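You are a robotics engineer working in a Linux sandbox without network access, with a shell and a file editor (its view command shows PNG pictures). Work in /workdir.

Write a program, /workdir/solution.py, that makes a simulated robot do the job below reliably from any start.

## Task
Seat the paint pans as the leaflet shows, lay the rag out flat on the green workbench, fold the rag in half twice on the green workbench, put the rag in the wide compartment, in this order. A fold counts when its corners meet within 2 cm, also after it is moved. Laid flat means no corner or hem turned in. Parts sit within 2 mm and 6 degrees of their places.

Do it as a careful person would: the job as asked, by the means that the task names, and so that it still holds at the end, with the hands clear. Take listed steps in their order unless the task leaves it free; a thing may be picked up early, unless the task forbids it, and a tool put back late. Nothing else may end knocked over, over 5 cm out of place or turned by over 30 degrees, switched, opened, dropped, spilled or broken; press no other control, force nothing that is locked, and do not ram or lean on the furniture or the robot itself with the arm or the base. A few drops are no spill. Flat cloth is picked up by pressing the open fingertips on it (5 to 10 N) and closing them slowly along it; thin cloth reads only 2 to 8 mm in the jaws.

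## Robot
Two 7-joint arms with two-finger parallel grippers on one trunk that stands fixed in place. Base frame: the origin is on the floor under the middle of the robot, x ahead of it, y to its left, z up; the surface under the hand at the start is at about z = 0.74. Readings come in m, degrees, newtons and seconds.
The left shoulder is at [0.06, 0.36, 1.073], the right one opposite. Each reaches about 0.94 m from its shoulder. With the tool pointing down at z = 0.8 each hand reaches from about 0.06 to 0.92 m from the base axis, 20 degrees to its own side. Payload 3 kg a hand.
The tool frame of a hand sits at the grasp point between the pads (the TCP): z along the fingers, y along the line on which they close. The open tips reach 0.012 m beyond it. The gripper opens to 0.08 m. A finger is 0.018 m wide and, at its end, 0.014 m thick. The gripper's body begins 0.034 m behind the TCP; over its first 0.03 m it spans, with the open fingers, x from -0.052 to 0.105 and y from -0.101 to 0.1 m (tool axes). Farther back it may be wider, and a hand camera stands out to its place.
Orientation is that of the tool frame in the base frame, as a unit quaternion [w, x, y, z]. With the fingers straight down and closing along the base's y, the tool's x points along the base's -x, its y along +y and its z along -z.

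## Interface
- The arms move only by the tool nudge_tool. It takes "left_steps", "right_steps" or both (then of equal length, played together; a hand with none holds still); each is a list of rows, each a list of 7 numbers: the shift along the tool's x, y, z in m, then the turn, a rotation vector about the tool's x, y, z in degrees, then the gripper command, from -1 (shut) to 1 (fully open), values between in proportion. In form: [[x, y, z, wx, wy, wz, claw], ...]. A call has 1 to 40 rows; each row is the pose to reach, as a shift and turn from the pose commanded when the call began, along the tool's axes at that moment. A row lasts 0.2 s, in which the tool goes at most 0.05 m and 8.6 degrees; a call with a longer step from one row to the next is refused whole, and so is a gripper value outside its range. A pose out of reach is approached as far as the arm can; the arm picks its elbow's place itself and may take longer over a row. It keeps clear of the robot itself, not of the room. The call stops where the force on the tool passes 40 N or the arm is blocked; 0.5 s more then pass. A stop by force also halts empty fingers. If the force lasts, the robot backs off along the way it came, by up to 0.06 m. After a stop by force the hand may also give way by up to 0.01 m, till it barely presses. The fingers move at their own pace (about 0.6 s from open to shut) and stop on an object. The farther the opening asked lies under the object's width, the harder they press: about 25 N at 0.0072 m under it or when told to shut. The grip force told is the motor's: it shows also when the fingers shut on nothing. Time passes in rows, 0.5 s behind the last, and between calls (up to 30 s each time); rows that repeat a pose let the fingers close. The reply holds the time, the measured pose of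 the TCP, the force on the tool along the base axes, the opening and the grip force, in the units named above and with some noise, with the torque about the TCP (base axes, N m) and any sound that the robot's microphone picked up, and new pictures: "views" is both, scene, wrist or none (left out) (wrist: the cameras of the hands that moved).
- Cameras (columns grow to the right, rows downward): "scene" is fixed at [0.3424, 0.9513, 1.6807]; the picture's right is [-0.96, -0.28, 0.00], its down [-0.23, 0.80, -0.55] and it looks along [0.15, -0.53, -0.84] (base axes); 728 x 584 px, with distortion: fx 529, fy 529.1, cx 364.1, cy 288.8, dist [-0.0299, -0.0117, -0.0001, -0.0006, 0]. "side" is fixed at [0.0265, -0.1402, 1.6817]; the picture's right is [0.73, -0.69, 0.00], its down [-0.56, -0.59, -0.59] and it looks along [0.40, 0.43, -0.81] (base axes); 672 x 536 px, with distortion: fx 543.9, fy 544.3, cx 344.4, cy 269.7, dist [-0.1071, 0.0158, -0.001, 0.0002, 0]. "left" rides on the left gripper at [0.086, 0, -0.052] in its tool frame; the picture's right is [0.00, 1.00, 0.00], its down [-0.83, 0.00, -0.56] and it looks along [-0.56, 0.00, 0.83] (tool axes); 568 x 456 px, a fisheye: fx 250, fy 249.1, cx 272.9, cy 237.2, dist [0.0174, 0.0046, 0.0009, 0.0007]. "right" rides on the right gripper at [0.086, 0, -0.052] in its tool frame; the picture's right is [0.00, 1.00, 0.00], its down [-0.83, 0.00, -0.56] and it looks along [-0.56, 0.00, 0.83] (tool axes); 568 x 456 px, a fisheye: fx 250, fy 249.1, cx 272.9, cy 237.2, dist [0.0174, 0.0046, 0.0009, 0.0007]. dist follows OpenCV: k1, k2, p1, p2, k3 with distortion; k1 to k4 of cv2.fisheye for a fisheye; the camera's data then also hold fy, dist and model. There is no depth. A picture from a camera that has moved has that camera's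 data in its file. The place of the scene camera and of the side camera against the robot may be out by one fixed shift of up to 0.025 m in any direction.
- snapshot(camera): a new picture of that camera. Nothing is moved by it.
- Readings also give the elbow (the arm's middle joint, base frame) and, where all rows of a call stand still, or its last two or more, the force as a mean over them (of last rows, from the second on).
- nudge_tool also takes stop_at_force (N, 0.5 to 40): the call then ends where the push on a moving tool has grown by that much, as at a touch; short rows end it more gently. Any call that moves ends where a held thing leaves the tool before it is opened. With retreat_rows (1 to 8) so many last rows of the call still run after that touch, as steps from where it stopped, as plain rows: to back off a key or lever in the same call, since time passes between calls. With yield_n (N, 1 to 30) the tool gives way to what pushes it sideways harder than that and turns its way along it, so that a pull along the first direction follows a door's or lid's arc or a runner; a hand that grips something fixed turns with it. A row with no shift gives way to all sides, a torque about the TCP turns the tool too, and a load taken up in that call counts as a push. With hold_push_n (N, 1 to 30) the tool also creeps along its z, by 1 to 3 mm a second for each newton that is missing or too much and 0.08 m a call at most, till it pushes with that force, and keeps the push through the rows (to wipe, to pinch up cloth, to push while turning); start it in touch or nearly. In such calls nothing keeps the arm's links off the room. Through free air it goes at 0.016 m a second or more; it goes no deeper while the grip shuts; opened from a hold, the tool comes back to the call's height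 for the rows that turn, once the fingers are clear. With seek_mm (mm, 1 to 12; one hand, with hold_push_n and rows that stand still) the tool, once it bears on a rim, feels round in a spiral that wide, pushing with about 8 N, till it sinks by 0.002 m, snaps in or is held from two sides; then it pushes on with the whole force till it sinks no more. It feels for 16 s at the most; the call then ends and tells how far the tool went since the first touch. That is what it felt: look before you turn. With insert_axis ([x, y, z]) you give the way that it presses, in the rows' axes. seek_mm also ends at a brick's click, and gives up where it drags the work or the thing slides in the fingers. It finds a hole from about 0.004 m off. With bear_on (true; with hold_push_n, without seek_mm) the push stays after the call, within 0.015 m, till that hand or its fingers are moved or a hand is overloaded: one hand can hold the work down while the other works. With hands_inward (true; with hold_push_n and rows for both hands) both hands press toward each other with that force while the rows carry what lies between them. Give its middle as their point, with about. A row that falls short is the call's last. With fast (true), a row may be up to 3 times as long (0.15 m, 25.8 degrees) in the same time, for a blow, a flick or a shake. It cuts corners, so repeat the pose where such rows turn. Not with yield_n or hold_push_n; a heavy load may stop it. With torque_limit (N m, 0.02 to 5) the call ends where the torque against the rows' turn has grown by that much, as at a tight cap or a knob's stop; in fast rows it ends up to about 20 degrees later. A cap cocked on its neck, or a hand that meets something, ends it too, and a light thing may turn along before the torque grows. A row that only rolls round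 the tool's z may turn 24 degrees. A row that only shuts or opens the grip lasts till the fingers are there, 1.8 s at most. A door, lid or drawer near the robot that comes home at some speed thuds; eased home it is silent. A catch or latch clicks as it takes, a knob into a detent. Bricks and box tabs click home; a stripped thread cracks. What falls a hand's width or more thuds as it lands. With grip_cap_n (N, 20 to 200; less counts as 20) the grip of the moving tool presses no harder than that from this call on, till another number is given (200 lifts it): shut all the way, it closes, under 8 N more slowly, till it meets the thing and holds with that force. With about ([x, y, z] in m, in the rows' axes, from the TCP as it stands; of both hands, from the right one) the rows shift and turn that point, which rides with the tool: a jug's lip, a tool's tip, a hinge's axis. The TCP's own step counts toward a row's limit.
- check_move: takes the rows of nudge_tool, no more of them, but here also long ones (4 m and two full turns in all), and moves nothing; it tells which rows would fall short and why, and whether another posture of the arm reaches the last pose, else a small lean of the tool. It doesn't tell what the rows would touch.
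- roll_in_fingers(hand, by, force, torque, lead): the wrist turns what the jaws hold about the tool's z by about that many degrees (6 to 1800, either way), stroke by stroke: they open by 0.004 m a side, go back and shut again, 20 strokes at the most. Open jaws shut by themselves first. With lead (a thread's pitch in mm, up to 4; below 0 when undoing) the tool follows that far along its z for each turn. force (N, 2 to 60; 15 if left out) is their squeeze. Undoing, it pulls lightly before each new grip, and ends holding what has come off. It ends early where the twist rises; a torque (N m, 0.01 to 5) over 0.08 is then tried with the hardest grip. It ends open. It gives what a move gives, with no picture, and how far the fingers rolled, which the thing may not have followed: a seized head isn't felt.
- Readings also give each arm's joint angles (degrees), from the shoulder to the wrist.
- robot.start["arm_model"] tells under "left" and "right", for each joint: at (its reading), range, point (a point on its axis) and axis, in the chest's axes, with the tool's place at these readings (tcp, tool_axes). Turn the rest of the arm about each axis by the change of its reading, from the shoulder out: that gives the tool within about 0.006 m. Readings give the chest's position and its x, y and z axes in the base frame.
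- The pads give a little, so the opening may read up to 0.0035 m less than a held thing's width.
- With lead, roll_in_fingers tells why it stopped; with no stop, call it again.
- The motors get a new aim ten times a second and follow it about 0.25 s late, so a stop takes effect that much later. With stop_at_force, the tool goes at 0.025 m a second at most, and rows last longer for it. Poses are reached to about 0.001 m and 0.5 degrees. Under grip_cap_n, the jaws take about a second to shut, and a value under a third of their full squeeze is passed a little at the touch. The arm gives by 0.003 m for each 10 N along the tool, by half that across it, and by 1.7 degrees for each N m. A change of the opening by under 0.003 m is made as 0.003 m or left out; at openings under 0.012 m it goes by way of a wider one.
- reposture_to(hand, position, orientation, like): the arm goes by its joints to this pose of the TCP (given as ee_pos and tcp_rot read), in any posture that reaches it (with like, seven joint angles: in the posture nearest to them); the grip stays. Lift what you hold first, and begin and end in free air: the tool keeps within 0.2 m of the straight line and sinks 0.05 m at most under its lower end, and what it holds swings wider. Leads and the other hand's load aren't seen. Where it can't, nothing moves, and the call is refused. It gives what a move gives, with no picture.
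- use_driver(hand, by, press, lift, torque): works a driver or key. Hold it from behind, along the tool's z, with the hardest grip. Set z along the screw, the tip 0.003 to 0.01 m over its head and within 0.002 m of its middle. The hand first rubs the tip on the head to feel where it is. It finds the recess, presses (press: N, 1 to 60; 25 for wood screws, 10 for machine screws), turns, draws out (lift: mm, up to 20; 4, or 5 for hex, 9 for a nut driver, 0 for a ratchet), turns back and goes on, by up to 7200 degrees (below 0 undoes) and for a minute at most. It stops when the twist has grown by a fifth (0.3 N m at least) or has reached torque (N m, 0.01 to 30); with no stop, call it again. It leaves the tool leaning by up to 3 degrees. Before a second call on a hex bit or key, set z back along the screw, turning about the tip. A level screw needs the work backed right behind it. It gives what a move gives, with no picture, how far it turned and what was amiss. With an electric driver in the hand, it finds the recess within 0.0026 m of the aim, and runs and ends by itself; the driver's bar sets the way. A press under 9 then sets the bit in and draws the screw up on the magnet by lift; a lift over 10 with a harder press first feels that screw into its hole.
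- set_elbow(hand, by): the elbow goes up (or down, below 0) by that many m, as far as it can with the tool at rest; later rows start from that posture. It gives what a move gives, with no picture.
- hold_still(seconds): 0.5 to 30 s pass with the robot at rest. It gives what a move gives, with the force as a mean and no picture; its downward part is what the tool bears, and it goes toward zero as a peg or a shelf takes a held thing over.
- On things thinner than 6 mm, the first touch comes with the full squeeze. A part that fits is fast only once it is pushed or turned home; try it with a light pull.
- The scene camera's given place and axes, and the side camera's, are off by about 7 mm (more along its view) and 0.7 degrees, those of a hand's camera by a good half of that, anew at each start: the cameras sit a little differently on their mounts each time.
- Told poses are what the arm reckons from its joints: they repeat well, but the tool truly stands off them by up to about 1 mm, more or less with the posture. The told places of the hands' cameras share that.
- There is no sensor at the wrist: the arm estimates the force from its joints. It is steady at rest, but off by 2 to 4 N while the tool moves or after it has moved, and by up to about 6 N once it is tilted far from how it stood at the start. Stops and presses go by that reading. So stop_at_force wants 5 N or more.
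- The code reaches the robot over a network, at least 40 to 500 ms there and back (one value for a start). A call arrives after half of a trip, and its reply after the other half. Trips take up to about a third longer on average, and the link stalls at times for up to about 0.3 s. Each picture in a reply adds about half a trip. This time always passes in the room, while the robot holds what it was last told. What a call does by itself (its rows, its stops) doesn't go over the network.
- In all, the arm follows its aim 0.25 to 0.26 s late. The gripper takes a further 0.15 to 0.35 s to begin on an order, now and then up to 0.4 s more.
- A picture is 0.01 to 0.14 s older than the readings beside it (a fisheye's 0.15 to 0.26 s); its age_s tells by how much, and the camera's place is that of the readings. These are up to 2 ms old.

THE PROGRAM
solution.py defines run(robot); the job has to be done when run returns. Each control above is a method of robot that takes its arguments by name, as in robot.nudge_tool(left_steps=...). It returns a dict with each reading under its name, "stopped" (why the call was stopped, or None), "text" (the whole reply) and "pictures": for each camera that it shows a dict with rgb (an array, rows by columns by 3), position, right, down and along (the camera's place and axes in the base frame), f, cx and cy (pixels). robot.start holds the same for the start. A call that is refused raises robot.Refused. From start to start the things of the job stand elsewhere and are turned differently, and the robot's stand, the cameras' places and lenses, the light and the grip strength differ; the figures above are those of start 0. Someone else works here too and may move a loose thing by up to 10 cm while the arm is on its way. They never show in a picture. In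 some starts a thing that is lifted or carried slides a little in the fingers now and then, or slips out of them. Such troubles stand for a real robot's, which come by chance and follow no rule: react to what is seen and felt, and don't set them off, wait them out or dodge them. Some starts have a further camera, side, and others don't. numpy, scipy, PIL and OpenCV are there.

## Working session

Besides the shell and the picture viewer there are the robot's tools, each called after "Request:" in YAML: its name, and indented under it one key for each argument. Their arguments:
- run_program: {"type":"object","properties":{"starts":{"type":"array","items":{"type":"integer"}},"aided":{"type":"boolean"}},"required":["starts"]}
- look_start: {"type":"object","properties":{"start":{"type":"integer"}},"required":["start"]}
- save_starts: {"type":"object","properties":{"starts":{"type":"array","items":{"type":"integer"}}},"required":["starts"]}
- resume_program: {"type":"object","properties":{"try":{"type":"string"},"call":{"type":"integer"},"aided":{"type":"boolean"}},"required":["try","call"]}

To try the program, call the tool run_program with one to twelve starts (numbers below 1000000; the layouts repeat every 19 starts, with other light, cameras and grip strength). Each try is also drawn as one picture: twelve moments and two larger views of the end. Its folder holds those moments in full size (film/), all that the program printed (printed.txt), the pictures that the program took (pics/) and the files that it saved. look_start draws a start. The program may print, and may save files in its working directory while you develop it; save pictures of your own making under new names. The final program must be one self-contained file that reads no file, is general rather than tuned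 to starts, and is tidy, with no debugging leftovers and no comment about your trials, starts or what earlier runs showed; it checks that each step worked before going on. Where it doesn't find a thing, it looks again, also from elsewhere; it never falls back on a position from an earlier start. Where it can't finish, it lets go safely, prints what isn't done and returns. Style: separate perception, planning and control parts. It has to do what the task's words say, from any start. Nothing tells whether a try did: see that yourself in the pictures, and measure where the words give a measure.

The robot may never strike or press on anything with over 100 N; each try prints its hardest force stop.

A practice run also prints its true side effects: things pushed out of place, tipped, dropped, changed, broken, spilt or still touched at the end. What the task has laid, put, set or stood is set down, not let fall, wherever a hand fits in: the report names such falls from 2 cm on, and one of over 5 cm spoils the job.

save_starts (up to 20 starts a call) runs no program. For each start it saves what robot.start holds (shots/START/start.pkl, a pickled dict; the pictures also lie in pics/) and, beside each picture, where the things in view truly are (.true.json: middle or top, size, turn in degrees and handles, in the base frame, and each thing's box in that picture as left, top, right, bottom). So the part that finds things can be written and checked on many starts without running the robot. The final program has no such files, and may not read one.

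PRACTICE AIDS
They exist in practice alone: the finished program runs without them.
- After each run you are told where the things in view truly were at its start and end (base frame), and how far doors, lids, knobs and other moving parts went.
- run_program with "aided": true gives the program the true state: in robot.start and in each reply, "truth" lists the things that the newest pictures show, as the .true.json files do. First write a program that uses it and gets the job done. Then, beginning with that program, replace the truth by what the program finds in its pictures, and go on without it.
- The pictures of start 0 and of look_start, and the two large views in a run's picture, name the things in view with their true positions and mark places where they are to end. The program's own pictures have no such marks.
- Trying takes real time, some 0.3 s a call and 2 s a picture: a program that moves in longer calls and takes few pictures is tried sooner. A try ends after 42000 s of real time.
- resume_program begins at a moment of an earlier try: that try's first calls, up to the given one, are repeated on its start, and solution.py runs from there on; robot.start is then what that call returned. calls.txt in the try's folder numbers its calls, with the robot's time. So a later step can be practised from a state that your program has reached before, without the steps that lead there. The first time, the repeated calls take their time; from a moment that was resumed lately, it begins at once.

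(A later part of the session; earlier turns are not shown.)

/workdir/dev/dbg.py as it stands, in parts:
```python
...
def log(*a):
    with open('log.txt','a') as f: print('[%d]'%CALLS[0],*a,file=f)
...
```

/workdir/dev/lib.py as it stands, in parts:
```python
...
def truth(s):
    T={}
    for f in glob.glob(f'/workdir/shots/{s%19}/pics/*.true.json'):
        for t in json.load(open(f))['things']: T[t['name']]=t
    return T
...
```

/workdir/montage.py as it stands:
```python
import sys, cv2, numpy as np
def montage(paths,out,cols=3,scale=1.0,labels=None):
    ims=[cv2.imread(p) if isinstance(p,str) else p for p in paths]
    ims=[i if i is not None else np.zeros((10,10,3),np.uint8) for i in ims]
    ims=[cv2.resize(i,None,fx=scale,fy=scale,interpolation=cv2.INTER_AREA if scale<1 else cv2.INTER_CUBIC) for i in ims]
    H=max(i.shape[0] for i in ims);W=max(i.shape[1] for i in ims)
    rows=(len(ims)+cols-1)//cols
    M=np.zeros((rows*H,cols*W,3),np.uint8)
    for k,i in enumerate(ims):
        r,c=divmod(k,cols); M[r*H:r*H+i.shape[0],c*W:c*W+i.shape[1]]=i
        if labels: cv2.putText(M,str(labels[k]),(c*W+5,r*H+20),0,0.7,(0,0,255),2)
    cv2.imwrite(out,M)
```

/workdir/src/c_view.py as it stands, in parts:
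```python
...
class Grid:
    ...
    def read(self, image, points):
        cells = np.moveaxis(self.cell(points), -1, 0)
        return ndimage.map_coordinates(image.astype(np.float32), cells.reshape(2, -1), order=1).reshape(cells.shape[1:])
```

```bash
cd /workdir && cat src/m_pans.py
```

```text
# ======================================================================================
# Control: seating the pans
# ======================================================================================

class PanWork:
    """Finds the tray and the pans, and seats each pan in the well behind the swatch of its colour."""

    LOOKOUTS = ((0.52, 0.48), (0.60, 0.55), (0.45, 0.35), (0.45, 0.70), (0.35, 0.55))
    FINGERTIP_GAP = 0.0022

    def __init__(self, arms, hand):
        self.arms, self.hand = arms, hand
        self.tray = None
        self.board = None
        self.palette = None
        self.pans = {}
        self.seated = set()

    def run(self):
        self.locate_tray()
        self.survey()
        for _ in range(3):
            for well in range(len(WELLS)):
                if well not in self.seated:
                    self.seat(well)
            self.inspect_tray()
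            if len(self.seated) == len(WELLS):
                return
        raise Unfinished(f"{len(WELLS) - len(self.seated)} of the pans are not seated")

    # Moving and looking.

    @property
    def well_yaw(self):
        """The yaw at which the hand closes along the wells."""
        return wrapped(self.tray.yaw - 90, -45, 180)

    def travel(self, goal):
        """Goes to a pose by way of a height that clears everything in the paint set."""
        arms, hand = self.arms, self.hand
        for attempt in range(2):
            now = arms.pose(hand)
            safe = self.tray.origin[2] + 0.042 + 0.0005 * max(length(now.lean), length(goal.lean))
            far = length((goal.position - now.position)[:2]) > 0.025 or abs(goal.yaw - now.yaw) > 15
            if attempt or far and arms.is_wound(hand):
                open_air = arms.shoulders[hand][:2] + 0.42 * unit((self.tray.origin - arms.shoulders[hand])[:2])
                arms.unwind(hand, Pose(at_height(open_air, safe + 0.1), float(np.clip(goal.yaw, -60, 60))))
                now, far = arms.pose(hand), True
            path = [now.at(max(now.position[2], safe)), goal.at(max(goal.position[2], safe))] if far else []
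            arms.go(hand, *path, goal, rest=2)
            if "left the tool" in (arms.reading["stopped"] or ""):
                return False
            if arms.is_at(hand, goal):
                return True
        return False

    def view_from(self, pose):
        self.travel(pose)
        return self.arms.look(self.hand)

    def locate_tray(self):
        """Finds the tray, and calibrates the hand's camera on its swatches."""
        for x, y in self.LOOKOUTS * 2:
            lookout = Pose(np.array([x, y, BENCH_GUESS + 0.28]), 0.0, (3.0, 0.0), MAX_OPENING)
            self.arms.go(self.hand, self.arms.pose(self.hand).at(lookout.position[2] + 0.02), lookout, rest=3)
            views = [self.arms.look(self.hand)]
            rough = find_tray(views[0], BENCH_GUESS - BENCH_LEVEL)
            self.tray = rough and fit_tray(views[0], rough, (0.005, 0.003))
            if self.tray is None:
                continue
            middle = self.tray.to_base([0.012, 0.0, 0.0])
            for turn, pitch in ((170, 12), (90, 18), (0, 26), (0, 0)):
                views.append(self.view_from(viewpoint(middle, self.well_yaw + turn, pitch, 0.175)))
            tray = calibrate_on_tray(views, self.tray)
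            if tray is not None:
                self.tray, self.board, self.palette = tray, tray, Palette(views[1:], tray)
                return
        raise Unfinished("the tray of the paint set was not found")

    def track_tray(self, view):
        """Follows the box, which stands loose on its board. Tells whether this view bore it out."""
        tray = fit_tray(view, self.tray)
        if tray is not None:
            self.tray = tray
            return True
        for turn, distance in ((90, 0.22), (0, 0.3), (140, 0.3)):
            view = self.view_from(viewpoint(self.tray.origin, self.well_yaw + turn, 18, distance, None))
            rough = find_tray(view, self.tray.origin[2])
            tray = None if rough is None else fit_tray(view, rough, (0.006, 0.005, 0.003, 0.0015))
            if tray is not None:
                self.tray = tray
                return False
        raise Unfinished("the tray of the paint set was lost from sight")

    def survey(self, wanted=None):
        """Looks over the board for the loose pans, and farther afield while some are missing."""
        wanted = set(range(len(WELLS))) - self.seated if wanted is None else {wanted}
        rounds = ([(-0.17, y, 0, 20, 0.2) for y in (-0.02, 0.12, 0.26)],
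                  [(0.02, y, 0, 15, 0.22) for y in (0.21, 0.0)] + [(-0.17, y, -60, 20, 0.24) for y in (0.05, 0.22)],
                  [(x, y, 0, 20, 0.24) for y in (0.42, -0.2) for x in (-0.17, 0.02)])
        sightings = []
        for spots in rounds:
            for x, y, turn, pitch, distance in spots:
                target = self.tray.to_base([x, y, 0.0])
                view = self.view_from(viewpoint(target, self.well_yaw + 90 + turn, pitch, distance))
                sightings += spot_pans(view, self.tray, target, 0.17)
            self.pans = self.named(sightings)
            if wanted <= set(self.pans):
                return

    def named(self, sightings):
        """The frames of the loose pans among the sightings, by the index of their well."""
        seats = [seat_frame(self.tray, well).origin for well in self.seated]
        loose = [s for s in sightings if all(length(s.frame.origin - seat) > 0.006 for seat in seats)
                 and not (is_over_tray(s.frame, self.tray) and self.palette.is_wood(s.colour))]
        pans = name_pans(loose, self.palette, sorted(set(range(len(WELLS))) - self.seated))
        return {well: settled(pan) for well, pan in pans.items()}

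    def inspect_tray(self):
        """Checks all wells from above, and from close by those that leave a doubt."""
        seated = set()
        for x in (-0.016, 0.086):
            view = self.view_from(viewpoint(self.tray.to_base([x, 0.0, 0.0]), self.well_yaw, 26, 0.16))
            if self.track_tray(view):
                seated |= {well for well in range(len(WELLS)) if self.shows_seated(view, well)}
        self.seated = seated | {well for well in sorted(self.seated - seated) if self.inspect_well(well)}

    def inspect_well(self, well):
        """Tells whether the right pan sits in a well; notes where the pans about it lie if not."""
        for turn, pitch, distance in ((0, 18, 0.14), (90, 22, 0.16), (0, 28, 0.17)):
            seat = seat_frame(self.tray, well).origin
            view = self.view_from(viewpoint(seat, self.well_yaw + turn, pitch, distance, None))
            if not self.track_tray(view):
                continue
            if self.shows_seated(view, well):
                return True
            self.seated.discard(well)
            seen = self.named(spot_pans(view, self.tray, seat, 0.1))
            self.pans.update(seen)
            if well in seen and seen[well].origin[2] > seat[2] + 0.002:
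                break
        return False

    def shows_seated(self, view, well):
        pan = fit_pan(view, seat_frame(self.tray, well), (0.002, 0.0015, 0.0015))
        if pan is None or not is_seated(pan, self.tray, well):
            return False
        colour = patch_colour(view, pan, PAINT_HALF)
        return self.palette.distance(colour, well) < 32 and not self.palette.is_wood(colour)

    # Handling.

    def seat(self, well):
        for _ in range(7):
            if well not in self.pans:
                self.survey(well)
            if well not in self.pans:
                break
            index = self.choose_pan(well)
            grasp, held = self.pick(index)
            if held is None:
                continue
            if index != well or not grasp.direct:
                self.park(index, held)
            elif self.insert(well, held):
                self.seated.add(well)
                self.pans.pop(well, None)
                return

    def grasp_for(self, index, barred=(), favoured=None):
        others = [pan for k, pan in self.pans.items() if k != index] + [seat_frame(self.tray, k) for k in self.seated]
        obstacles = set_blocks(self.tray, self.board) + [pan_block(pan) for pan in others]
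        shoulder = self.arms.shoulders[self.hand]
        return plan_pan_grasp(self.pans[index], obstacles, shoulder, self.well_yaw + 70, barred, favoured)

    def choose_pan(self, well):
        """The pan for this well if there is room to take it, else a neighbour that is in its way."""
        distances = {k: length(pan.origin - self.pans[well].origin) for k, pan in self.pans.items()}
        for index in sorted(distances, key=distances.get):
            grasp = self.grasp_for(index) if distances[index] < 0.065 else None
            if grasp is not None and grasp.room > 0.0015:
                return index
        return well

    def approach(self, index):
        """Hovers over a pan and looks at it till the planned grasp is borne out. Gives it, or None."""
        arms, hand = self.arms, self.hand
        barred, looked_from = [], None
        for _ in range(6):
            grasp = self.grasp_for(index, barred, looked_from)
            if grasp is None:
                break
            hover = grasp.pose.backed(0.045)
            if looked_from is not None and arms.is_at(hand, hover, 0.015, 7):
                return grasp
            if not self.travel(hover):
                barred.append(hover)
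                continue
            seen = self.named(spot_pans(arms.look(hand), self.tray, self.pans[index].origin, 0.1))
            if index not in seen:
                above = viewpoint(self.pans[index].origin, self.well_yaw + 90, 25, 0.18)
                seen = self.named(spot_pans(self.view_from(above), self.tray, self.pans[index].origin, 0.15))
            if index not in seen:
                break
            self.pans.update(seen)
            looked_from = hover
        del self.pans[index]
        return None

    def pick(self, index):
        """Takes a pan. Gives the grasp and the pan's frame in the tool, which is None after a miss."""
        arms, hand = self.arms, self.hand
        grasp = self.approach(index)
        if grasp is None:
            return None, None
        arms.go(hand, grasp.pose.backed(0.03), grasp.pose.backed(0.015), rest=1)
        if arms.go(hand, grasp.pose, step=0.005, stop_at_force=9):
            arms.grip([hand], 0.0)
            if abs(arms.width(hand) - grasp.width + 0.001) < 0.003:
                held = arms.pose(hand).frame.inverse().carrying(self.pans.pop(index))
                arms.go(hand, grasp.pose.backed(0.03).opened(0.0), step=0.02)
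                return grasp, replace(held, origin=held.origin * [1, 0, 1])
            arms.grip([hand], grasp.pose.opening)
        arms.go(hand, grasp.pose.backed(0.045), step=0.02)
        del self.pans[index]
        return grasp, None

    def carry(self, goal):
        """Brings the held pan to a pose. Tells whether it is still between the fingers."""
        self.travel(goal)
        if self.arms.width(self.hand) > 0.01:
            return True
        self.pans.clear()
        return False

    def let_go(self):
        arms, hand = self.arms, self.hand
        arms.grip([hand], max(arms.width(hand), 0.03) + 0.008)
        arms.go(hand, arms.pose(hand).backed(0.03), step=0.015)

    def park(self, index, held):
        """Sets a pan down in the wide compartment, where there is room to take it by its ends."""
        goal = parking_frame(self.tray, self.pans.values())
        if abs(held.axes[1, 1]) > 0.7:
            goal = goal.moved(np.zeros(3), UP * 90)
        pose = parking_pose(held, goal, self.well_yaw)
        if self.carry(pose.shifted(UP * 0.03)):
            self.arms.go(self.hand, pose.shifted(UP * 0.008), step=0.02)
            self.arms.go(self.hand, pose, step=0.004, stop_at_force=7)
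            self.pans[index] = goal
            self.let_go()

    def insert(self, well, held):
        """Lowers the held pan into its well, lets go, and tells whether it sits there."""
        arms, hand = self.arms, self.hand
        for attempt in range(4):
            if not self.carry(carrying_pose(held, seat_frame(self.tray, well), self.well_yaw).shifted(UP * 0.04)):
                return False
            view = arms.look(hand)
            sag = measure_sag(view, arms.pose(hand).frame.carrying(held))
            if sag > 0.0012:
                held = held.moved(-UP * sag)
            if self.track_tray(view) and self.lower_into(well, held, feel=attempt > 0):
                break
        self.let_go()
        return self.inspect_well(well)

    def lower_into(self, well, held, feel):
        """Goes down as far as the fingers allow, feeling for the well if asked to. Tells whether the pan is in."""
        arms, hand = self.arms, self.hand
        pose = carrying_pose(held, seat_frame(self.tray, well), self.well_yaw)
        rim = pose.position[2] - FLOOR_LEVEL
        lowest = pose.position[2] + max(0.001, self.tray.origin[2] + self.FINGERTIP_GAP - fingertip_height(pose))
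        inside = max(lowest + 0.0008, rim - 0.0022)
        arms.go(hand, pose.at(rim + 0.01), step=0.02, rest=1)
        for height in (0.005, 0.003, 0.002):
            arms.slide(hand, at_height(pose.position, rim + height), rest=1)
            if length((arms.pose(hand).position - pose.position)[:2]) < 0.0003:
                break
        arms.slide(hand, at_height(pose.position, lowest), step=0.003, stop_at_force=7)
        if not feel or arms.pose(hand).position[2] < inside:
            return arms.pose(hand).position[2] < inside
        arms.grip([hand], 0.0, hold_push_n=5, seek_mm=3)
        place = arms.pose(hand).position
        arms.slide(hand, at_height(place, max(lowest, place[2] + 0.001)))
        return place[2] < inside
```

```bash
cd /workdir && cat src/g_plan_paint.py dev/hooks_pan.py dev/lib.py dev/ragdraw.py last.py looks.py corners.py dev/b1.py dev/q1.py dev/q2.py dev/q4.py; ls runs | tail -30; nproc; free -g
```

```text
# ======================================================================================
# Planning: the pans
# ======================================================================================

@dataclass(frozen=True)
class Block:
    """A box to keep clear of, between two corners in a frame."""
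    frame: Frame
    low: np.ndarray
    high: np.ndarray

    def distance(self, points):
        local = self.frame.to_local(points)
        beyond = np.maximum(np.asarray(self.low) - local, local - np.asarray(self.high))
        return np.linalg.norm(np.maximum(beyond, 0), axis=-1) + np.minimum(beyond.max(-1), 0)


def pan_block(pan):
    return Block(pan, PAN_SIZE * [-0.5, -0.5, -1], PAN_SIZE * [0.5, 0.5, 0])


def set_blocks(tray, board):
    """The bench, the board with its rails, the box with its walls, and the tray."""
    (board_low, board_high), (low, high) = BOARD, BOX
    fixed = [((-1, -1, BENCH_LEVEL - 0.1), (1, 1, BENCH_LEVEL)), BOARD]
    for y in (board_low[1], board_high[1] - RAIL_WIDTH):
        fixed.append(((board_low[0], y, BOARD_LEVEL), (board_high[0], y + RAIL_WIDTH, RAIL_LEVEL)))
    loose = [(low, at_height(high, FLOOR_LEVEL)), (at_height(TRAY_LOW, FLOOR_LEVEL), at_height(TRAY_HIGH, 0.0))]
    for y in (low[1], TRAY_HIGH[1], high[1] - WALL):
        loose.append(((low[0], y, low[2]), (high[0], y + WALL, high[2])))
    for x in (low[0], high[0] - WALL):
        loose.append(((x, low[1], low[2]), (x + WALL, high[1], high[2])))
    return [Block(board, *pair) for pair in fixed] + [Block(tray, *pair) for pair in loose]


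def hand_points(opening):
    """Points on the fingers and on the face of the gripper's body, in the tool frame."""
    heights, thicknesses = np.transpose(FINGER_PROFILE)
    points = [(x, side * (opening / 2 + share * np.interp(height, heights, thicknesses)), TIP_REACH - height)
              for height in (0.0, 0.004, 0.009, 0.015, 0.02, 0.026, 0.031)
              for side in (1, -1) for share in (0.0, 0.33, 0.67, 1.0)
              for x in np.linspace(-0.5, 0.5, 4) * FINGER_WIDTH]
    points += [(x, y, TIP_REACH - heights[-1]) for xs, ys in BODY_SPANS
               for x in np.linspace(*xs, 4) for y in np.linspace(*ys, 9)]
    return np.array(points)


def clearance(pose, blocks):
    points = pose.frame.to_base(hand_points(pose.opening))
    return min(float(block.distance(points).min()) for block in blocks)


def viewpoint(target, yaw, pitch, distance, opening=MAX_OPENING):
    """The pose whose camera looks at the target from this far. More pitch looks more steeply down."""
    pose = Pose(np.zeros(3), yaw, pitch * toward(yaw), opening)
    return pose.shifted(target - pose.frame.to_base(CAMERA_PLACE + distance * CAMERA_AXIS))


@dataclass(frozen=True)
class PanGrasp:
    """A way to take a pan. A direct one holds it so that it can go straight into its well."""
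    pose: Pose
    width: float
    direct: bool
    room: float
    score: float


def pan_grasp_options(pan, shoulder, easy_yaw):
    """Grasps of a pan with their drawbacks, the clearance aside.

    The hand closes along one of the pan's axes and may swing about it. Swung away from the
    shoulder, it reaches pans for which the elbow would have to bend too far.
    """
    for by_ends, half_turn in product((True, False), (0, 180)):
        square = pan.moved(np.zeros(3), UP * (half_turn + 90 * by_ends)).moved(np.zeros(3), (0, 180, 0))
        width = PAN_SIZE[0 if by_ends else 1]
        upright = np.degrees(np.arctan2(-square.axes[2, 0], -square.axes[2, 2]))
        for swing in {0.0, *np.round(upright + np.array([0, 10, -10, 18, -18, 25, -25]))}:
            tool = square.moved(np.zeros(3), (0, swing, 0))
            pose = Pose.of(tool, easy_yaw)
            reach = length((pose.backed(WRIST_LENGTH).position - shoulder)[:2])
            if abs(pose.yaw - easy_yaw) > 135 or reach < 0.27:
                continue
            direct = by_ends and abs(swing) < 13
            drawback = (0.0013 * (not direct) + 0.035 * max(0.0, 0.33 - reach) + 1.5e-5 * abs(swing)
                        + 0.6e-5 * tool.tilt + 4e-6 * abs(pose.yaw - easy_yaw))
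            slides = (0.0, 0.004, -0.004) if by_ends else (0.0, 0.006, -0.006, 0.012, -0.012)
            for slack, offset, slide, overlap in product((0.01, 0.006), (0, 0.0015, -0.0015), slides, (0.008, 0.0055)):
                tips = square.to_base((slide, offset, overlap - 0.004 * abs(np.sin(np.radians(swing)))))
                extra = 0.2 * abs(offset) + 0.12 * abs(slide) + 0.3 * (0.008 - overlap) + 0.01 * (0.01 - slack)
                yield (drawback + extra, width, direct,
                       replace(pose, position=tips - TIP_REACH * tool.axes[:, 2], opening=width + slack))


def settled(pan):
    """A pan's frame without the small tilts that are noise, or that the jaws take out."""
    if pan.tilt < 5.5:
        return Frame.level(pan.origin, pan.yaw)
    rise = np.degrees(np.arcsin(pan.axes[2, 0]))
    return pan.moved(np.zeros(3), (0, rise, 0)) if abs(rise) < 11 else pan


def turned_alike(a, b):
    return abs(a.yaw - b.yaw) < 20 and length(np.subtract(a.lean, b.lean)) < 5


def plan_pan_grasp(pan, obstacles, shoulder, easy_yaw, barred=(), favoured=None):
    """The best grasp of a pan. Grasps turned like a barred pose are out; like the favoured one, preferred."""
    blocks = [pan_block(pan)] + [block for block in obstacles if block.distance(pan.origin) < 0.14]
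    options = [(drawback - 0.003 * (favoured is not None and turned_alike(pose, favoured)), width, direct, pose)
               for drawback, width, direct, pose in pan_grasp_options(pan, shoulder, easy_yaw)
               if not any(turned_alike(pose, bad) for bad in barred)]
    best = None
    for drawback, width, direct, pose in sorted(options, key=lambda option: option[0]):
        if best is not None and best.score >= -drawback:
            break
        room = clearance(pose, blocks)
        score = -drawback - 0.5 * max(0.0, 0.003 - room) - 4 * max(0.0, 0.002 - room)
        if best is None or score > best.score:
            best = PanGrasp(pose, width, direct, room, score)
    return best


def fingertip_height(pose):
    """The height of the lowest corner of the fingers, with a pan between them."""
    return float(pose.frame.to_base(hand_points(PAN_SIZE[0]))[:, 2].min())


def carrying_pose(held, goal, near_yaw):
    """The pose that puts a pan, whose frame in the tool is held, on goal, either way round."""
    poses = [Pose.of(goal.moved(np.zeros(3), UP * turn).carrying(held.inverse()), near_yaw) for turn in (0, 180)]
    return min(poses, key=lambda pose: abs(pose.yaw - near_yaw))


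def seat_frame(tray, well):
    """The frame of a pan that sits in this well."""
    return tray.moved(at_height(WELLS[well], FLOOR_LEVEL + PAN_SIZE[2]))


def is_over_tray(pan, tray):
    place = tray.to_local(pan.origin)[:2]
    return bool((place > TRAY_LOW - 0.01).all() and (place < TRAY_HIGH + 0.01).all())


def is_seated(pan, tray, well):
    offset = seat_frame(tray, well).to_local(pan.origin)
    twist = wrapped(pan.yaw - tray.yaw, period=180)
    return length(offset[:2]) < 0.003 and offset[2] < 0.0016 and abs(twist) < 3 and pan.tilt < 6.5


def parking_frame(tray, others):
    """A free place for a pan on the floor of the wide compartment."""
    places = [tray.moved(COMPARTMENT_MIDDLE + [-0.015, y, PAN_SIZE[2]]) for y in (0.0, -0.055, 0.055)]
    return max(places, key=lambda place: min([0.05] + [length(place.origin - pan.origin) for pan in others]))


def parking_pose(held, goal, near_yaw):
    """Sets a pan on goal; if it sits very askew in the fingers, on its edge, from which it tips flat."""
    flat = carrying_pose(held, goal, near_yaw)
    pose = replace(flat, lean=unit(flat.lean) * min(length(flat.lean), 24.0))
    corners = np.array(list(product((-0.5, 0.5), (-0.5, 0.5), (-1.0, 0.0)))) * PAN_SIZE
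    lowest = min(pose.frame.carrying(held).to_base(corners)[:, 2].min(), fingertip_height(pose) - 0.001)
    return pose.shifted(UP * (goal.origin[2] - PAN_SIZE[2] - lowest))
def _short(p): return f"{np.round(p.position*1e3).astype(int)} yaw {p.yaw:.0f} lean {np.round(p.lean)}"
_ERR=[]
def _sl(s,r,hand,pos): _ERR.append(np.round((s.pose(hand).position-pos)*1e3,1).tolist())
traced(Arms,'slide',_sl)
def _lb(s,well,held,*a):
    t=TRUTH.get(NAMES[well]+' paint pan')
    if t: s._d=(s.arms.pose('left').frame.carrying(held).to_base([0,0,-.007])-t['centre'])*1e3,t.get('size'),t.get('turn')
    else: s._d=''
def _li(s,r,*a):
    txt=s.arms.robot.rep['text']
    log('  lower',r,_ERR[-2:],'n',len(_ERR),'held-true',s._d); _ERR.clear()
traced(PanWork,'lower_into',_li,_lb)
def _gr(s,r,*a):
    tx=s.robot.rep['text']
    if 'felt' in tx or 'spiral' in tx or 'first touch' in tx: log('   SEEK',[l for l in tx.split('\n') if 'touch' in l or 'felt' in l][:2])
traced(Arms,'grip',_gr)
def _ss(s,r,view,k):
    p=fit_pan(view,seat_frame(s.tray,k),(.002,.0015,.0015))
    if not r or k not in s.seated: log('  seated',NAMES[k],r,None if p is None else f"{seat_frame(s.tray,k).to_local(p.origin)*1e3} tilt {p.tilt:.1f}",'box',(s.tray.origin-s.board.origin)*1e3)
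traced(PanWork,'shows_seated',_ss)
def _ap(s,g,k):
    t=TRUTH.get(NAMES[k]+' paint pan'); f=s.pans.get(k)
    log('pick',NAMES[k],None if g is None else f"{_short(g.pose)} w{g.width*1e3:.0f} d {g.direct} room {g.room*1e3:.1f}", '' if f is None or t is None else (f.to_base([0,0,-.007])-t['centre'])*1e3,'' if f is None else 'tilt %.0f'%f.tilt,'t',s.arms.reading['clock'])
traced(PanWork,'approach',_ap)
traced(PanWork,'pick',lambda s,r,k: r[1] is None and log('  MISS',NAMES[k],s.arms.width('left')))
traced(PanWork,'carry',lambda s,r,k: r or log('  LOST',s.arms.width('left')))
traced(PanWork,'track_tray',lambda s,r,k: r or log('  TRAY REFOUND',(s.tray.origin-s.board.origin)*1e3))
traced(PanWork,'survey',lambda s,r,*a: log('survey',a,sorted(s.pans)))
traced(PanWork,'locate_tray',lambda s,r: log('tray',s.tray.origin*1e3,round(s.tray.yaw,2),s.arms.mounts['left'].error*[1e3,1e3,1e3,1,1,1]))
traced(Arms,'unwind',lambda s,r,h,p: log('UNWIND',h,s.reading[h+'_joint angles']))
traced(PanWork,'travel',lambda s,r,g: r or log('TRAVEL FAILED',_short(g)))
import glob,json,sys,types,cv2,numpy as np
src=''.join(open(f).read() for f in sorted(glob.glob('/workdir/src/*.py')))
exec(compile(src,'SRC','exec'),globals())
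np.set_printoptions(suppress=True,precision=2,linewidth=160)
sys.path.insert(0,'/workdir')
from montage import montage
def loadpic(path):
    j=json.load(open(path[:-4]+'.json')); j['rgb']=cv2.imread(path)[...,::-1].copy(); return j
def rundir(k):
    k=str(k).split(':'); return sorted(glob.glob(f'/workdir/runs/{int(k[0]):03d}_start{k[1] if len(k)>1 else "*"}'))[0]
def runviews(d,cam='left',mount=None):
    mount=mount or Mount(); out=[]
    for f in sorted(glob.glob(f'{rundir(d)}/pics/*_{cam}.png')):
        if '/000_' in f: continue
        v=View(loadpic(f),mount); v.name=f.split('/')[-1][:-4]; out.append(v)
    return out
def truth(s):
    T={}
    for f in glob.glob(f'/workdir/shots/{s%19}/pics/*.true.json'):
        for t in json.load(open(f))['things']: T[t['name']]=t
    return T
NAMES='purple pink red orange yellow black brown green teal blue'.split()
def bgr(im): return np.clip(im,0,255).astype(np.uint8)[...,::-1].copy()
def draw(view,cloth,truth=None,label='',half=.26,extra=None):
    c=cloth.middle if cloth.outline is not None else view.camera.origin[:2]
    g=Grid(c,half,cloth.grid.z,.001); im=bgr(view.colours(g.points()))
    P=lambda p: tuple(int(round(v)) for v in g.cell(np.asarray(p))[::-1])
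    if cloth.outline is not None:
        for p in cloth.outline[::3]: cv2.circle(im,P(p),0,(255,255,0),-1)
        for k in cloth.corners():
            for s in k.sides: cv2.line(im,P(k.point),P(k.point+.03*s),(0,0,255),1)
            cv2.putText(im,'%.2f'%k.trust,P(k.point-.02*k.inward+[0,-.015]),0,.55,(0,255,255),2)
    if truth is not None:
        for i,t in enumerate(truth):
            q=view.on_plane(view.project(np.array(t)),Frame.level([0,0,g.z],0))
            cv2.circle(im,P(q),4,(255,0,255),-1); cv2.putText(im,'%d:%d'%(i,round((t[2]-.74)*1e3)),P(q+[.018,0,0]),0,.45,(255,0,255),1)
    for p,col in extra or []: cv2.circle(im,P(p),7,col,2)
    cv2.putText(im,label,(4,18),0,.6,(255,255,255),2)
    return im[::-1,::-1].copy() if False else im
import pickle
def looks(run):
    out=[]
    for L in pickle.load(open(rundir(run)+'/looks.pkl','rb')):
        v=View.__new__(View); v.rgb=L['rgb'].astype(np.float32); v.told=Frame(*L['told']); v.focal=L['focal']; v.middle=L['middle']; v.lens=L['lens']; v.mount=Mount(); v.mount.error=L['err']
        b=L['bench']; L['view']=v; L['area']=Area(Frame(b[0],b[1]),b[2],b[3]); out.append(L)
    return out
import glob,sys,os
from montage import *
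# last.py cols scale [a b] [RUN_start] : log + hand pictures taken by the last run's own program
d=sorted(glob.glob('runs/*'))[-1] if len(sys.argv)<6 else 'runs/'+sys.argv[5]
L=open(d+'/log.txt').read().split('\n'); print(d); print('\n'.join(l[:200] for l in L))
f=sorted([x for x in glob.glob(d+'/pics/*.png') if '/000_' not in x],key=lambda x:int(x.split('/')[-1].split('_')[0]))
a=int(sys.argv[3]) if len(sys.argv)>3 else -12; b=int(sys.argv[4]) if len(sys.argv)>4 else 999
f=f[a:b]; montage(f,'v/a.png',int(sys.argv[1]),float(sys.argv[2]),[x.split('/')[-1][:-4] for x in f])
# looks.py cols scale RUN:START[/a-b] ...
exec(open('/workdir/dev/lib.py').read()); exec(open('/workdir/dev/ragdraw.py').read())
ims=[]
for r in sys.argv[3:]:
    r,_,sel=r.partition('/'); Ls=list(enumerate(looks(r)))
    if sel:
        idx=[]
        for part in sel.split(','):
            a,_,b=part.partition('-'); idx+=list(range(int(a),int(b or a)+1))
        Ls=[x for x in Ls if x[0] in idx]
    for i,L in Ls:
        c=Cloth(L['view'],L['area']); ims.append(draw(L['view'],c,L['truth'][0],f"{r}/{i} {L['truth'][1]}",half=.23,extra=[(p,(255,0,0)) for p in L['pinch']]))
montage(ims,'v/a.png',int(sys.argv[1]),float(sys.argv[2]))
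# corners.py RUN:START/a-b ... : the four corners of each look, enlarged
exec(open('/workdir/dev/lib.py').read()); exec(open('/workdir/dev/ragdraw.py').read())
ims=[]
for r in sys.argv[3:]:
    r,_,sel=r.partition('/'); Ls=list(enumerate(looks(r))); a,_,b=sel.partition('-')
    for i,L in Ls[int(a):int(b or a)+1]:
        c=Cloth(L['view'],L['area']); q=c.box(); m=q.mean(0); T=[]
        q=sorted(q,key=lambda p:(p[0]>m[0],p[1]>m[1]))
        for p in q:
            g=Grid(p+.035*unit(m-p),.05,c.grid.z,.0007); im=bgr(L['view'].colours(g.points())); P=lambda p: tuple(int(round(v)) for v in g.cell(np.asarray(p))[::-1])
            if L['truth'][0] is not None:
              for k,t in enumerate(L['truth'][0]): cv2.circle(im,P(t),2,(255,0,255),-1); cv2.putText(im,'%d:%d'%(k,round((t[2]-.74)*1e3)),P(t+[.012,0,0]),0,.4,(255,0,255),1)
            for t in L['pinch']: cv2.circle(im,P(t),3,(255,0,0),1)
            T.append(im)
        im=np.vstack([np.hstack(T[:2]),np.hstack(T[2:])]); cv2.putText(im,f"{r}/{i} {L['truth'][1]}",(80,150),0,.55,(0,0,0),2); ims.append(im)
montage(ims,'v/a.png',int(sys.argv[1]),float(sys.argv[2]))
_pp=RagWork.pinch
def run(robot):
    arms,w,r=_setup(robot); v=int(abs(TRUTH['rag']['centre'][0])*1e3+abs(TRUTH['rag']['centre'][1])*1e3); H=['left','right']; f=toward(0)
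    if v%2: RagWork.pinch=lambda s,poses,push=7,slowly=False: _pp(s,poses,push,poses.get('left',poses.get('right')).opening==.043)
    log('variant',v%2,v%3)
    c=_flat_and_fold1(r)
    if c is None: return
    fold=FOLDS[1]
    for k in range(4):
        taken=plan_fold(c,fold,.761); _order(r,toward(taken.angle)); T=_rt()[0][_ORD]; a=(T[:,:2]-taken.middle[:2])@toward(taken.angle)*1e3
        r.pinch(taken.poses(.08),8); log('== reach',np.round(a).astype(int),'w %.1f %.1f'%(arms.width('left')*1e3,arms.width('right')*1e3))
        if all(.0038<arms.width(h)<.0062 for h in H): break
        _unpinch(r,H,.08); r.part_hands(); c=r.look(2)
    else: return
    over=replace(taken,middle=r.spot,angle=0.); holds=over.laying(((-.15,.18,0),(-.135,.152,5),(-.055,.118,20),(.02,.075,35),(.075,.05,35)),1,.74)
    r.carry(paths_of([taken.at(.92)]),step=.015); r.carry(paths_of(taken.at(.92).swung_to(holds[0])),step=.02,rest=5); _st(r,'== hang',f)
    r.carry(paths_of(holds[1:]),step=.015); r.release(holds[-1].poses(),f)
    c=r.look(4,.3); _st(r,'== fold2',f,False); _peek(r,at_height(c.middle,.745),-90,-10)
    K=['scoop','centre','O2']
    for kind in (K*2)[v%3:v%3+2]: c=_carry(r,c,kind)
def run(robot):
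    arms,r=_resume(robot); c=r.look(); e=-.195
    _fold1(r,c,(.50,e-.028+.1575)); c=r.look(2); _q(r,'== fold1',look=False); log('quad',np.round(c.quad()*1e3).astype(int).tolist())
    _peek(r,np.array([.5,e,.74]),-90,35,.25)
    T=_rt()[0]; x=c.middle[0]; yl=T[:,1].max()-.002; inward=toward(90)
    r.travel({'left':r.aside('left').shifted([0,.15,0])})
    _edge_grasp(r,'right',np.array([x,e,.74]),inward,0.)
    end=yl-.022; st=e-.006; P=lambda u,z,th:_tip(np.array([x,st+(end-st)*u,.74+z]),inward,th,None,0.)
    r.carry({'right':[P(.04,.03,30),P(.25,.075,15),P(.5,.095,0)]},step=.012,rest=1); _q(r,'mid','right')
    r.carry({'right':[P(.75,.065,-15),P(.92,.03,-25),P(1,.016,-25)]},step=.012,rest=2); _q(r,'end','right')
    r.release({'right':arms.pose('right')},inward)
    r.spot=np.array([x,yl-.08,.74]); c=r.look(4,.3); _q(r,'== fold2',look=False); _peek(r,at_height(c.middle,.745),0,-10)
def run(robot):
    arms,r=_resume(robot); c=_fold2(r)
    p,out=_scoop(r,c,toward(-90))
    f=_stow(r,p,out,.06,-90,((-.165,.17,0),(-.16,.125,0),(-.10,.10,0),(-.04,.055,3),(0,.024,3)))
    _unscoop(r,f); _final(r,f)
def run(robot):
    arms,r=_resume(robot); c,K,a,b=_pad(r); d=unit(a+b); _rel(r,'== before',-d,False); e=-.195; M=c.quad().mean(0)
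    turn=wrapped(-90-heading(-d)); to=np.array([.41,e-.038+length(K-M)])
    _drag(r,'left',M,heading(a)-90,to,turn); r.spot=at_height(to,.74); r.look(4,.3); _q(r,'== turned',look=False); _rel(r,'   ',toward(-90),False)
    T=_rt()[0].mean(0)
    _edge_grasp2(r,'left',np.array([T[0],e,.74]),toward(90),-180.,np.array([-10.,0]))
    _corner_stow(r)
028_start0
028_start12
028_start14
028_start16
028_start17
028_start18
028_start5
028_start9
029_start1
030_start1
031_start1
032_start1
033_start1
034_start1
035_start1
036_start19
036_start21
036_start22
036_start23
036_start25
036_start26
036_start27
036_start29
036_start30
036_start32
037_start1
038_start1
039_start1
040_start1
041_start1
2
               total        used        free      shared  buff/cache   available
Mem:               3           0           3           0           0           3
Swap:              0           0           0
```

```bash
cd /workdir && for d in runs/036_* runs/028_*; do echo $d $(grep -m1 bench $d/log.txt | cut -c1-90); done; python - <<'E'
exec(open('dev/lib.py').read())
for s in range(19):
    T=truth(s); k=[n for n in T if 'bench' in n or 'box' in n or 'board' in n]
    print(s,[(n,np.round(T[n].get('centre',T[n].get('top',0)),4).tolist()) for n in k])
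E
cat runs/038_start1/log.txt runs/040_start1/log.txt runs/041_start1/log.txt | cut -c1-170
```

```text
runs/036_start19 [13] bench [ 0.28 -0.19 0.74] [1.1 0.3 0.74]
runs/036_start21 [13] bench [ 0.29 -0.2 0.74] [1.1 0.3 0.74]
runs/036_start22 [13] bench [ 0.23 -0.2 0.74] [1.05 0.3 0.74]
runs/036_start23 [13] bench [ 0.28 -0.19 0.74] [1.07 0.3 0.74]
runs/036_start25 [13] bench [ 0.28 -0.2 0.74] [1.1 0.3 0.74]
runs/036_start26 [13] bench [ 0.28 -0.2 0.74] [1.1 0.3 0.74]
runs/036_start27 [13] bench [ 0.23 -0.25 0.74] [1.04 0.25 0.74]
runs/036_start29 [13] bench [ 0.28 -0.19 0.74] [1.1 0.3 0.74]
runs/036_start30 [13] bench [ 0.28 -0.2 0.74] [1.1 0.3 0.74]
runs/036_start32 [13] bench [ 0.23 -0.14 0.74] [1.05 0.35 0.74]
runs/028_start0 [13] bench [ 0.29 -0.19 0.74] [1.1 0.3 0.74]
runs/028_start12 [13] bench [ 0.23 -0.09 0.74] [1.04 0.4 0.74]
runs/028_start14 [13] bench [ 0.24 -0.1 0.74] [1.05 0.4 0.74]
runs/028_start16 [13] bench [ 0.28 -0.09 0.74] [1.09 0.4 0.74]
runs/028_start17 [19] bench [ 0.34 -0.14 0.74] [1.15 0.35 0.74]
runs/028_start18 [13] bench [ 0.24 -0.14 0.74] [1.05 0.35 0.74]
runs/028_start5 [13] bench [ 0.28 -0.09 0.73] [1.08 0.4 0.73]
runs/028_start9
0 [('green workbench', [0.707, 0.518, 0.74])]
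1 [('green workbench', [0.707, 0.518, 0.74]), ('paint board', [0.515, 0.548, 0.75]), ('sketch box', [0.577, 0.548, 0.761])]
2 [('green workbench', [0.707, 0.518, 0.74]), ('paint board', [0.515, 0.548, 0.75]), ('sketch box', [0.577, 0.548, 0.761])]
3 [('green workbench', [0.657, 0.518, 0.74]), ('paint board', [0.465, 0.548, 0.75]), ('sketch box', [0.527, 0.548, 0.761])]
4 [('green workbench', [0.707, 0.518, 0.74]), ('paint board', [0.515, 0.548, 0.75]), ('sketch box', [0.577, 0.548, 0.761])]
5 [('green workbench', [0.707, 0.618, 0.74]), ('paint board', [0.515, 0.648, 0.75]), ('sketch box', [0.577, 0.648, 0.761])]
6 [('green workbench', [0.707, 0.518, 0.74]), ('paint board', [0.515, 0.548, 0.75]), ('sketch box', [0.577, 0.548, 0.761])]
7 [('green workbench', [0.707, 0.518, 0.74]), ('paint board', [0.515, 0.548, 0.75]), ('sketch box', [0.577, 0.548, 0.761])]
8 [('green workbench', [0.657, 0.468, 0.74])]
9 [('green workbench', [0.657, 0.568, 0.74])]
10 [('green workbench', [0.707, 0.518, 0.74]), ('paint board', [0.515, 0.548, 0.75]), ('sketch box', [0.577, 0.548, 0.761])]
11 [('green workbench', [0.707, 0.518, 0.74]), ('paint board', [0.515, 0.548, 0.75]), ('sketch box', [0.577, 0.548, 0.761])]
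12 [('green workbench', [0.657, 0.618, 0.74])]
13 [('green workbench', [0.657, 0.568, 0.74])]
14 [('green workbench', [0.657, 0.618, 0.74]), ('paint board', [0.465, 0.648, 0.75]), ('sketch box', [0.527, 0.648, 0.761])]
15 [('green workbench', [0.707, 0.518, 0.74]), ('paint board', [0.515, 0.548, 0.75]), ('sketch box', [0.577, 0.548, 0.761])]
16 [('green workbench', [0.707, 0.618, 0.74]), ('paint board', [0.515, 0.648, 0.75])]
17 [('green workbench', [0.757, 0.568, 0.74]), ('paint board', [0.565, 0.598, 0.75]), ('sketch box', [0.627, 0.598, 0.761])]
18 [('green workbench', [0.657, 0.568, 0.74])]
[9] grasp worst 315 x [432 438 432 427] y [  83 -229 -231   76] z [ 1 16 23  1] top 32 w 80.0 3.6
[11] mid worst 204 x [432 435 428 427] y [ 82 -88 -82  75] z [  1 114 120   1] top 120 w 80.0 2.5
[13] end worst 47 x [432 435 429 427] y [84 60 67 78] z [ 1 41 42  1] top 45 w 80.0 2.5
[17] look 0 size 0.25 sides [158 158 160 162]  open 0.27 0.767 d01 12 d32 7 d03 8 d12 12 d02 4 d13 11 t 343.9
[17] == fold2 worst 12 x [432 435 429 427] y [89 80 89 83] z [1 8 4 1] top 27 w 80.0 29.6
[17] before worst 12 fwd [-4  2 -4  5] side [ 1 -4 -2  4] z [1 1 4 8] at [431  85] top 27 w 80.0
[25] scooped worst 13 fwd [-4  1 -4  6] side [ 0 -3 -2  5] z [1 1 4 8] at [430  88] top 43 w 7.3
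[27] lifted worst 42 fwd [ 12   9 -10 -11] side [ 4 -3 -2  2] z [30 50 48 65] at [445  73] top 199 w 6.9
[29] hang worst 43 fwd [ 14   9  -9 -12] side [ 4 -4 -3  3] z [39 59 56 73] at [509 789] top 207 w 6.9
[31] half worst 22 fwd [  8   3 -10   0] side [ 3 -2 -3  1] z [10 18 22 29] at [506 783] top 138 w 6.9
[34] pressed worst 26 fwd [-12   2  -2  13] side [ 4 -3 -1  2] z [16 16 19 23] at [504 731] top 56 w 7.1
[36] spread worst 16 fwd [-6  1 -3  9] side [ 4 -3  0  1] z [16 16 18 22] at [502 725] top 38 w 74.1
[39] == stowed worst 17 fwd [-7  0 -4  9] side [ 4 -3  0  1] z [16 16 19 22] at [502 724] top 39 w 80.0
[3] look 0 size 0.25 sides [157 159 160 162]  open 0.27 0.767 d01 12 d32 7 d03 8 d12 12 d02 4 d13 11 t 345.9
[3] == before worst 12 fwd [ 2  1  4 -7] side [-4  4 -1  1] z [1 1 4 8] at [431  85] top 27 w 80.0
[11] look 1 size 0.24 sides [158 139 136 160] cut open 0.27 0.763 d01 16 d32 9 d03 8 d12 12 d02 8 d13 14 t 366.0
[11] == turned worst 16 x [410 415 412 418] y [-226 -221 -230 -226] z [-9  5 -2 -8] top 23 w 80.0 29.6
[11]     worst 16 fwd [ 0  0  4 -5] side [-4  4 -2  1] z [-9 -8 -2  5] at [ 414 -226] top 23 w 80.0
[12]    SHORT left hand out of reach, approached as far as the arm can: row 13 (row 13: the arm would meet the other arm; short by 0.008 m and 9.0 degrees)
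[12] TRAVEL FAILED [('left', '[ 410 -219  822] y-180', '[ 449 -163  934] y-77')]
[13]    SHORT left hand out of reach, approached as far as the arm can: row 1 (row 1: the arm would meet the other arm; short by 0.012 m and 6.0 degrees)
[15]    SHORT left hand out of reach, approached as far as the arm can: row 1 (row 1: the arm would meet the other arm; short by 0.007 m and 4.0 degrees)
[16]    SHORT left hand out of reach, approached as far as the arm can: row 1 (row 1: the arm would meet the other arm; short by 0.011 m and 7.0 degrees)
[17] grasp worst 16 x [410 415 412 418] y [-226 -221 -230 -226] z [-9  5 -2 -8] top 23 w 72.0 29.6
[19] lifted worst 16 fwd [ 0  0 -4  5] side [ 4 -4  2 -1] z [-9 -8 -2  5] at [ 414 -226] top 23 w 0.0
[21] hang worst 16 fwd [ 2 -3 -2  2] side [ 3 -3  4 -4] z [-9 -8 -2  5] at [ 414 -226] top 23 w 0.0
[23] half worst 16 fwd [ 2 -3 -2  2] side [ 3 -3  4 -4] z [-9 -8 -2  5] at [ 414 -226] top 23 w 0.0
[25] down worst 16 fwd [ 2 -3 -2  2] side [ 3 -3  4 -4] z [-9 -8 -2  5] at [ 414 -226] top 23 w 0.0
[29] == stowed worst 16 fwd [ 2 -3 -2  2] side [ 3 -3  4 -4] z [-9 -8 -2  5] at [ 414 -226] top 23 w 80.0
[9] grasp worst 8 x [410 414 410 416] y [-219 -215 -218 -221] z [29 33 37 33] top 37 w 6.7 29.6
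[11] lifted worst 9 fwd [-2 -1  1  3] side [ 4 -4  2 -1] z [301 304 307 300] at [ 416 -106] top 307 w 5.3
[13] hang worst 8 fwd [-3 -2  3  2] side [ 3 -4  2 -1] z [284 287 289 281] at [670 554] top 289 w 5.3
[15] half worst 8 fwd [-3 -1  3  1] side [ 3 -4  1  0] z [198 201 202 195] at [598 626] top 202 w 5.3
[17] down worst 9 fwd [-3 -1  3  1] side [ 3 -5  2  0] z [65 68 69 62] at [523 702] top 69 w 5.5
[21] == stowed worst 19 fwd [-4  1  3  0] side [-2 -6  5  3] z [33 32 17 16] at [498 719] top 42 w 79.8
```

```bash
cd /workdir && python - <<'E'
import glob,re,numpy as np
S={'l':np.array([.06,.36]),'r':np.array([.06,-.36])}
rows=[]
for f in sorted(glob.glob('runs/0[23]*/log.txt')):
    for ln in open(f):
        m=re.search(r"pinch (\w+) l \[ *(-?\d+) +(-?\d+) +\d+\] y(-?\d+).*? r \[ *(-?\d+) +(-?\d+) +\d+\] y(-?\d+)",ln)
        if not m: continue
        P={'l':np.array([int(m[2]),int(m[3])])/1e3,'r':np.array([int(m[5]),int(m[6])])/1e3}
        best=None
        for h,o in ('lr','rl'):
            a=P[o]-S[o]; a/=np.linalg.norm(a); d=P[h]-P[o]; al=d@a; ac=(a[0]*d[1]-a[1]*d[0])*(1 if o=='r' else -1)
            if best is None or al<best[0]: best=(al,ac,h)
        z=re.findall(r' z(\d+)',ln)
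        rows.append((round(best[0],2),round(best[1],2),best[2],m[1],max(map(int,z))>770,f[5:16],int(m[4]),int(m[7])))
seen=set()
for r in sorted(rows,key=lambda r:r[1]):
    if r[0]<-.05 and r[1]<.22 and r not in seen: seen.add(r); print(*r)
E
grep -n "SHORT\|FAILED" runs/036_start26/log.txt | head -5 | cut -c1-220
```

```text
-0.28 0.04 r True False 028_start16 -183 -6
-0.26 0.05 r True False 028_start14 -182 4
-0.26 0.05 r True False 028_start18 -185 0
-0.26 0.06 r True False 028_start16 -180 1
-0.26 0.06 r True False 028_start18 -187 3
-0.1 0.06 r True False 029_start1/ -180 0
-0.23 0.07 r True False 036_start32 -174 4
-0.26 0.07 r True False 036_start32 -181 4
-0.24 0.08 r True False 028_start0/ -183 -3
-0.25 0.08 r True False 028_start18 -183 4
-0.26 0.08 r True False 036_start29 -189 3
-0.25 0.08 r True False 036_start29 -183 3
-0.24 0.09 l False True 028_start18 2 186
-0.24 0.09 l False True 036_start21 -12 180
-0.25 0.1 l True False 027_start3/ -3 182
-0.26 0.1 r True False 028_start0/ -181 5
-0.26 0.11 r True False 028_start18 -195 3
-0.24 0.11 r True False 036_start27 -182 -1
-0.23 0.12 l False True 027_start14 -3 184
-0.23 0.12 l False True 027_start14 -3 183
-0.23 0.12 l False True 027_start14 -2 183
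-0.22 0.12 r True False 027_start8/ -175 17
-0.26 0.12 l True False 028_start18 -1 183
-0.24 0.13 r True False 027_start1/ -176 7
-0.25 0.13 r True False 028_start0/ -176 8
-0.21 0.13 r True False 028_start12 -155 25
-0.1 0.13 l False True 036_start26 -14 160
-0.19 0.14 r False False 027_start5/ -164 0
-0.2 0.14 r True False 036_start32 -173 8
-0.23 0.15 l False True 027_start5/ -15 161
-0.23 0.15 l False True 027_start5/ -15 160
-0.22 0.15 l False True 027_start5/ -15 161
-0.13 0.15 r True False 036_start25 -191 37
-0.2 0.16 r True False 027_start1/ -175 2
-0.2 0.16 r True False 028_start12 -153 41
-0.18 0.16 l True False 028_start17 -43 187
-0.2 0.16 r True False 028_start18 -171 3
-0.24 0.16 l True False 028_start5/ -9 171
-0.09 0.16 l True False 036_start21 0 143
-0.13 0.16 l False True 036_start26 -34 142
-0.12 0.16 l False True 036_start26 -34 149
-0.13 0.16 r True False 036_start26 -117 56
-0.08 0.16 l False True 036_start27 -16 161
-0.14 0.18 r True False 028_start18 -146 41
-0.16 0.18 r True False 036_start21 -161 49
-0.2 0.18 r True False 036_start25 -167 4
-0.17 0.2 l False True 027_start14 -1 167
-0.17 0.2 l True False 027_start14 -2 167
-0.11 0.2 l True False 028_start5/ -38 146
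-0.09 0.21 r True False 028_start17 -135 8
-0.08 0.21 r True False 036_start19 -142 54
-0.08 0.21 r False False 036_start26 -128 9
-0.07 0.21 l True False 036_start30 -13 134
10:[34]    SHORT left hand out of reach, approached as far as the arm can: row 11 (row 11: the arm would meet the other arm; short by 0.019 m and 1.0 degrees)
11:[34] APPROACH FAILED [('left', '[578  22 759] y-34', '[572  25 847] y-33'), ('right', '[756 -81 759] y142', '[757 -82 829] y143')]
15:[41]    SHORT left hand out of reach, approached as far as the arm can: row 11 (row 11: the arm would meet the other arm; short by 0.018 m and 1.0 degrees)
16:[41] APPROACH FAILED [('left', '[578  22 759] y-34', '[573  26 845] y-33'), ('right', '[749 -79 759] y149', '[749 -79 830] y149')]
25:[63]    SHORT left hand out of reach, approached as far as the arm can: row 11 (row 11: the arm would meet the other arm; short by 0.026 m and 6.0 degrees)
```

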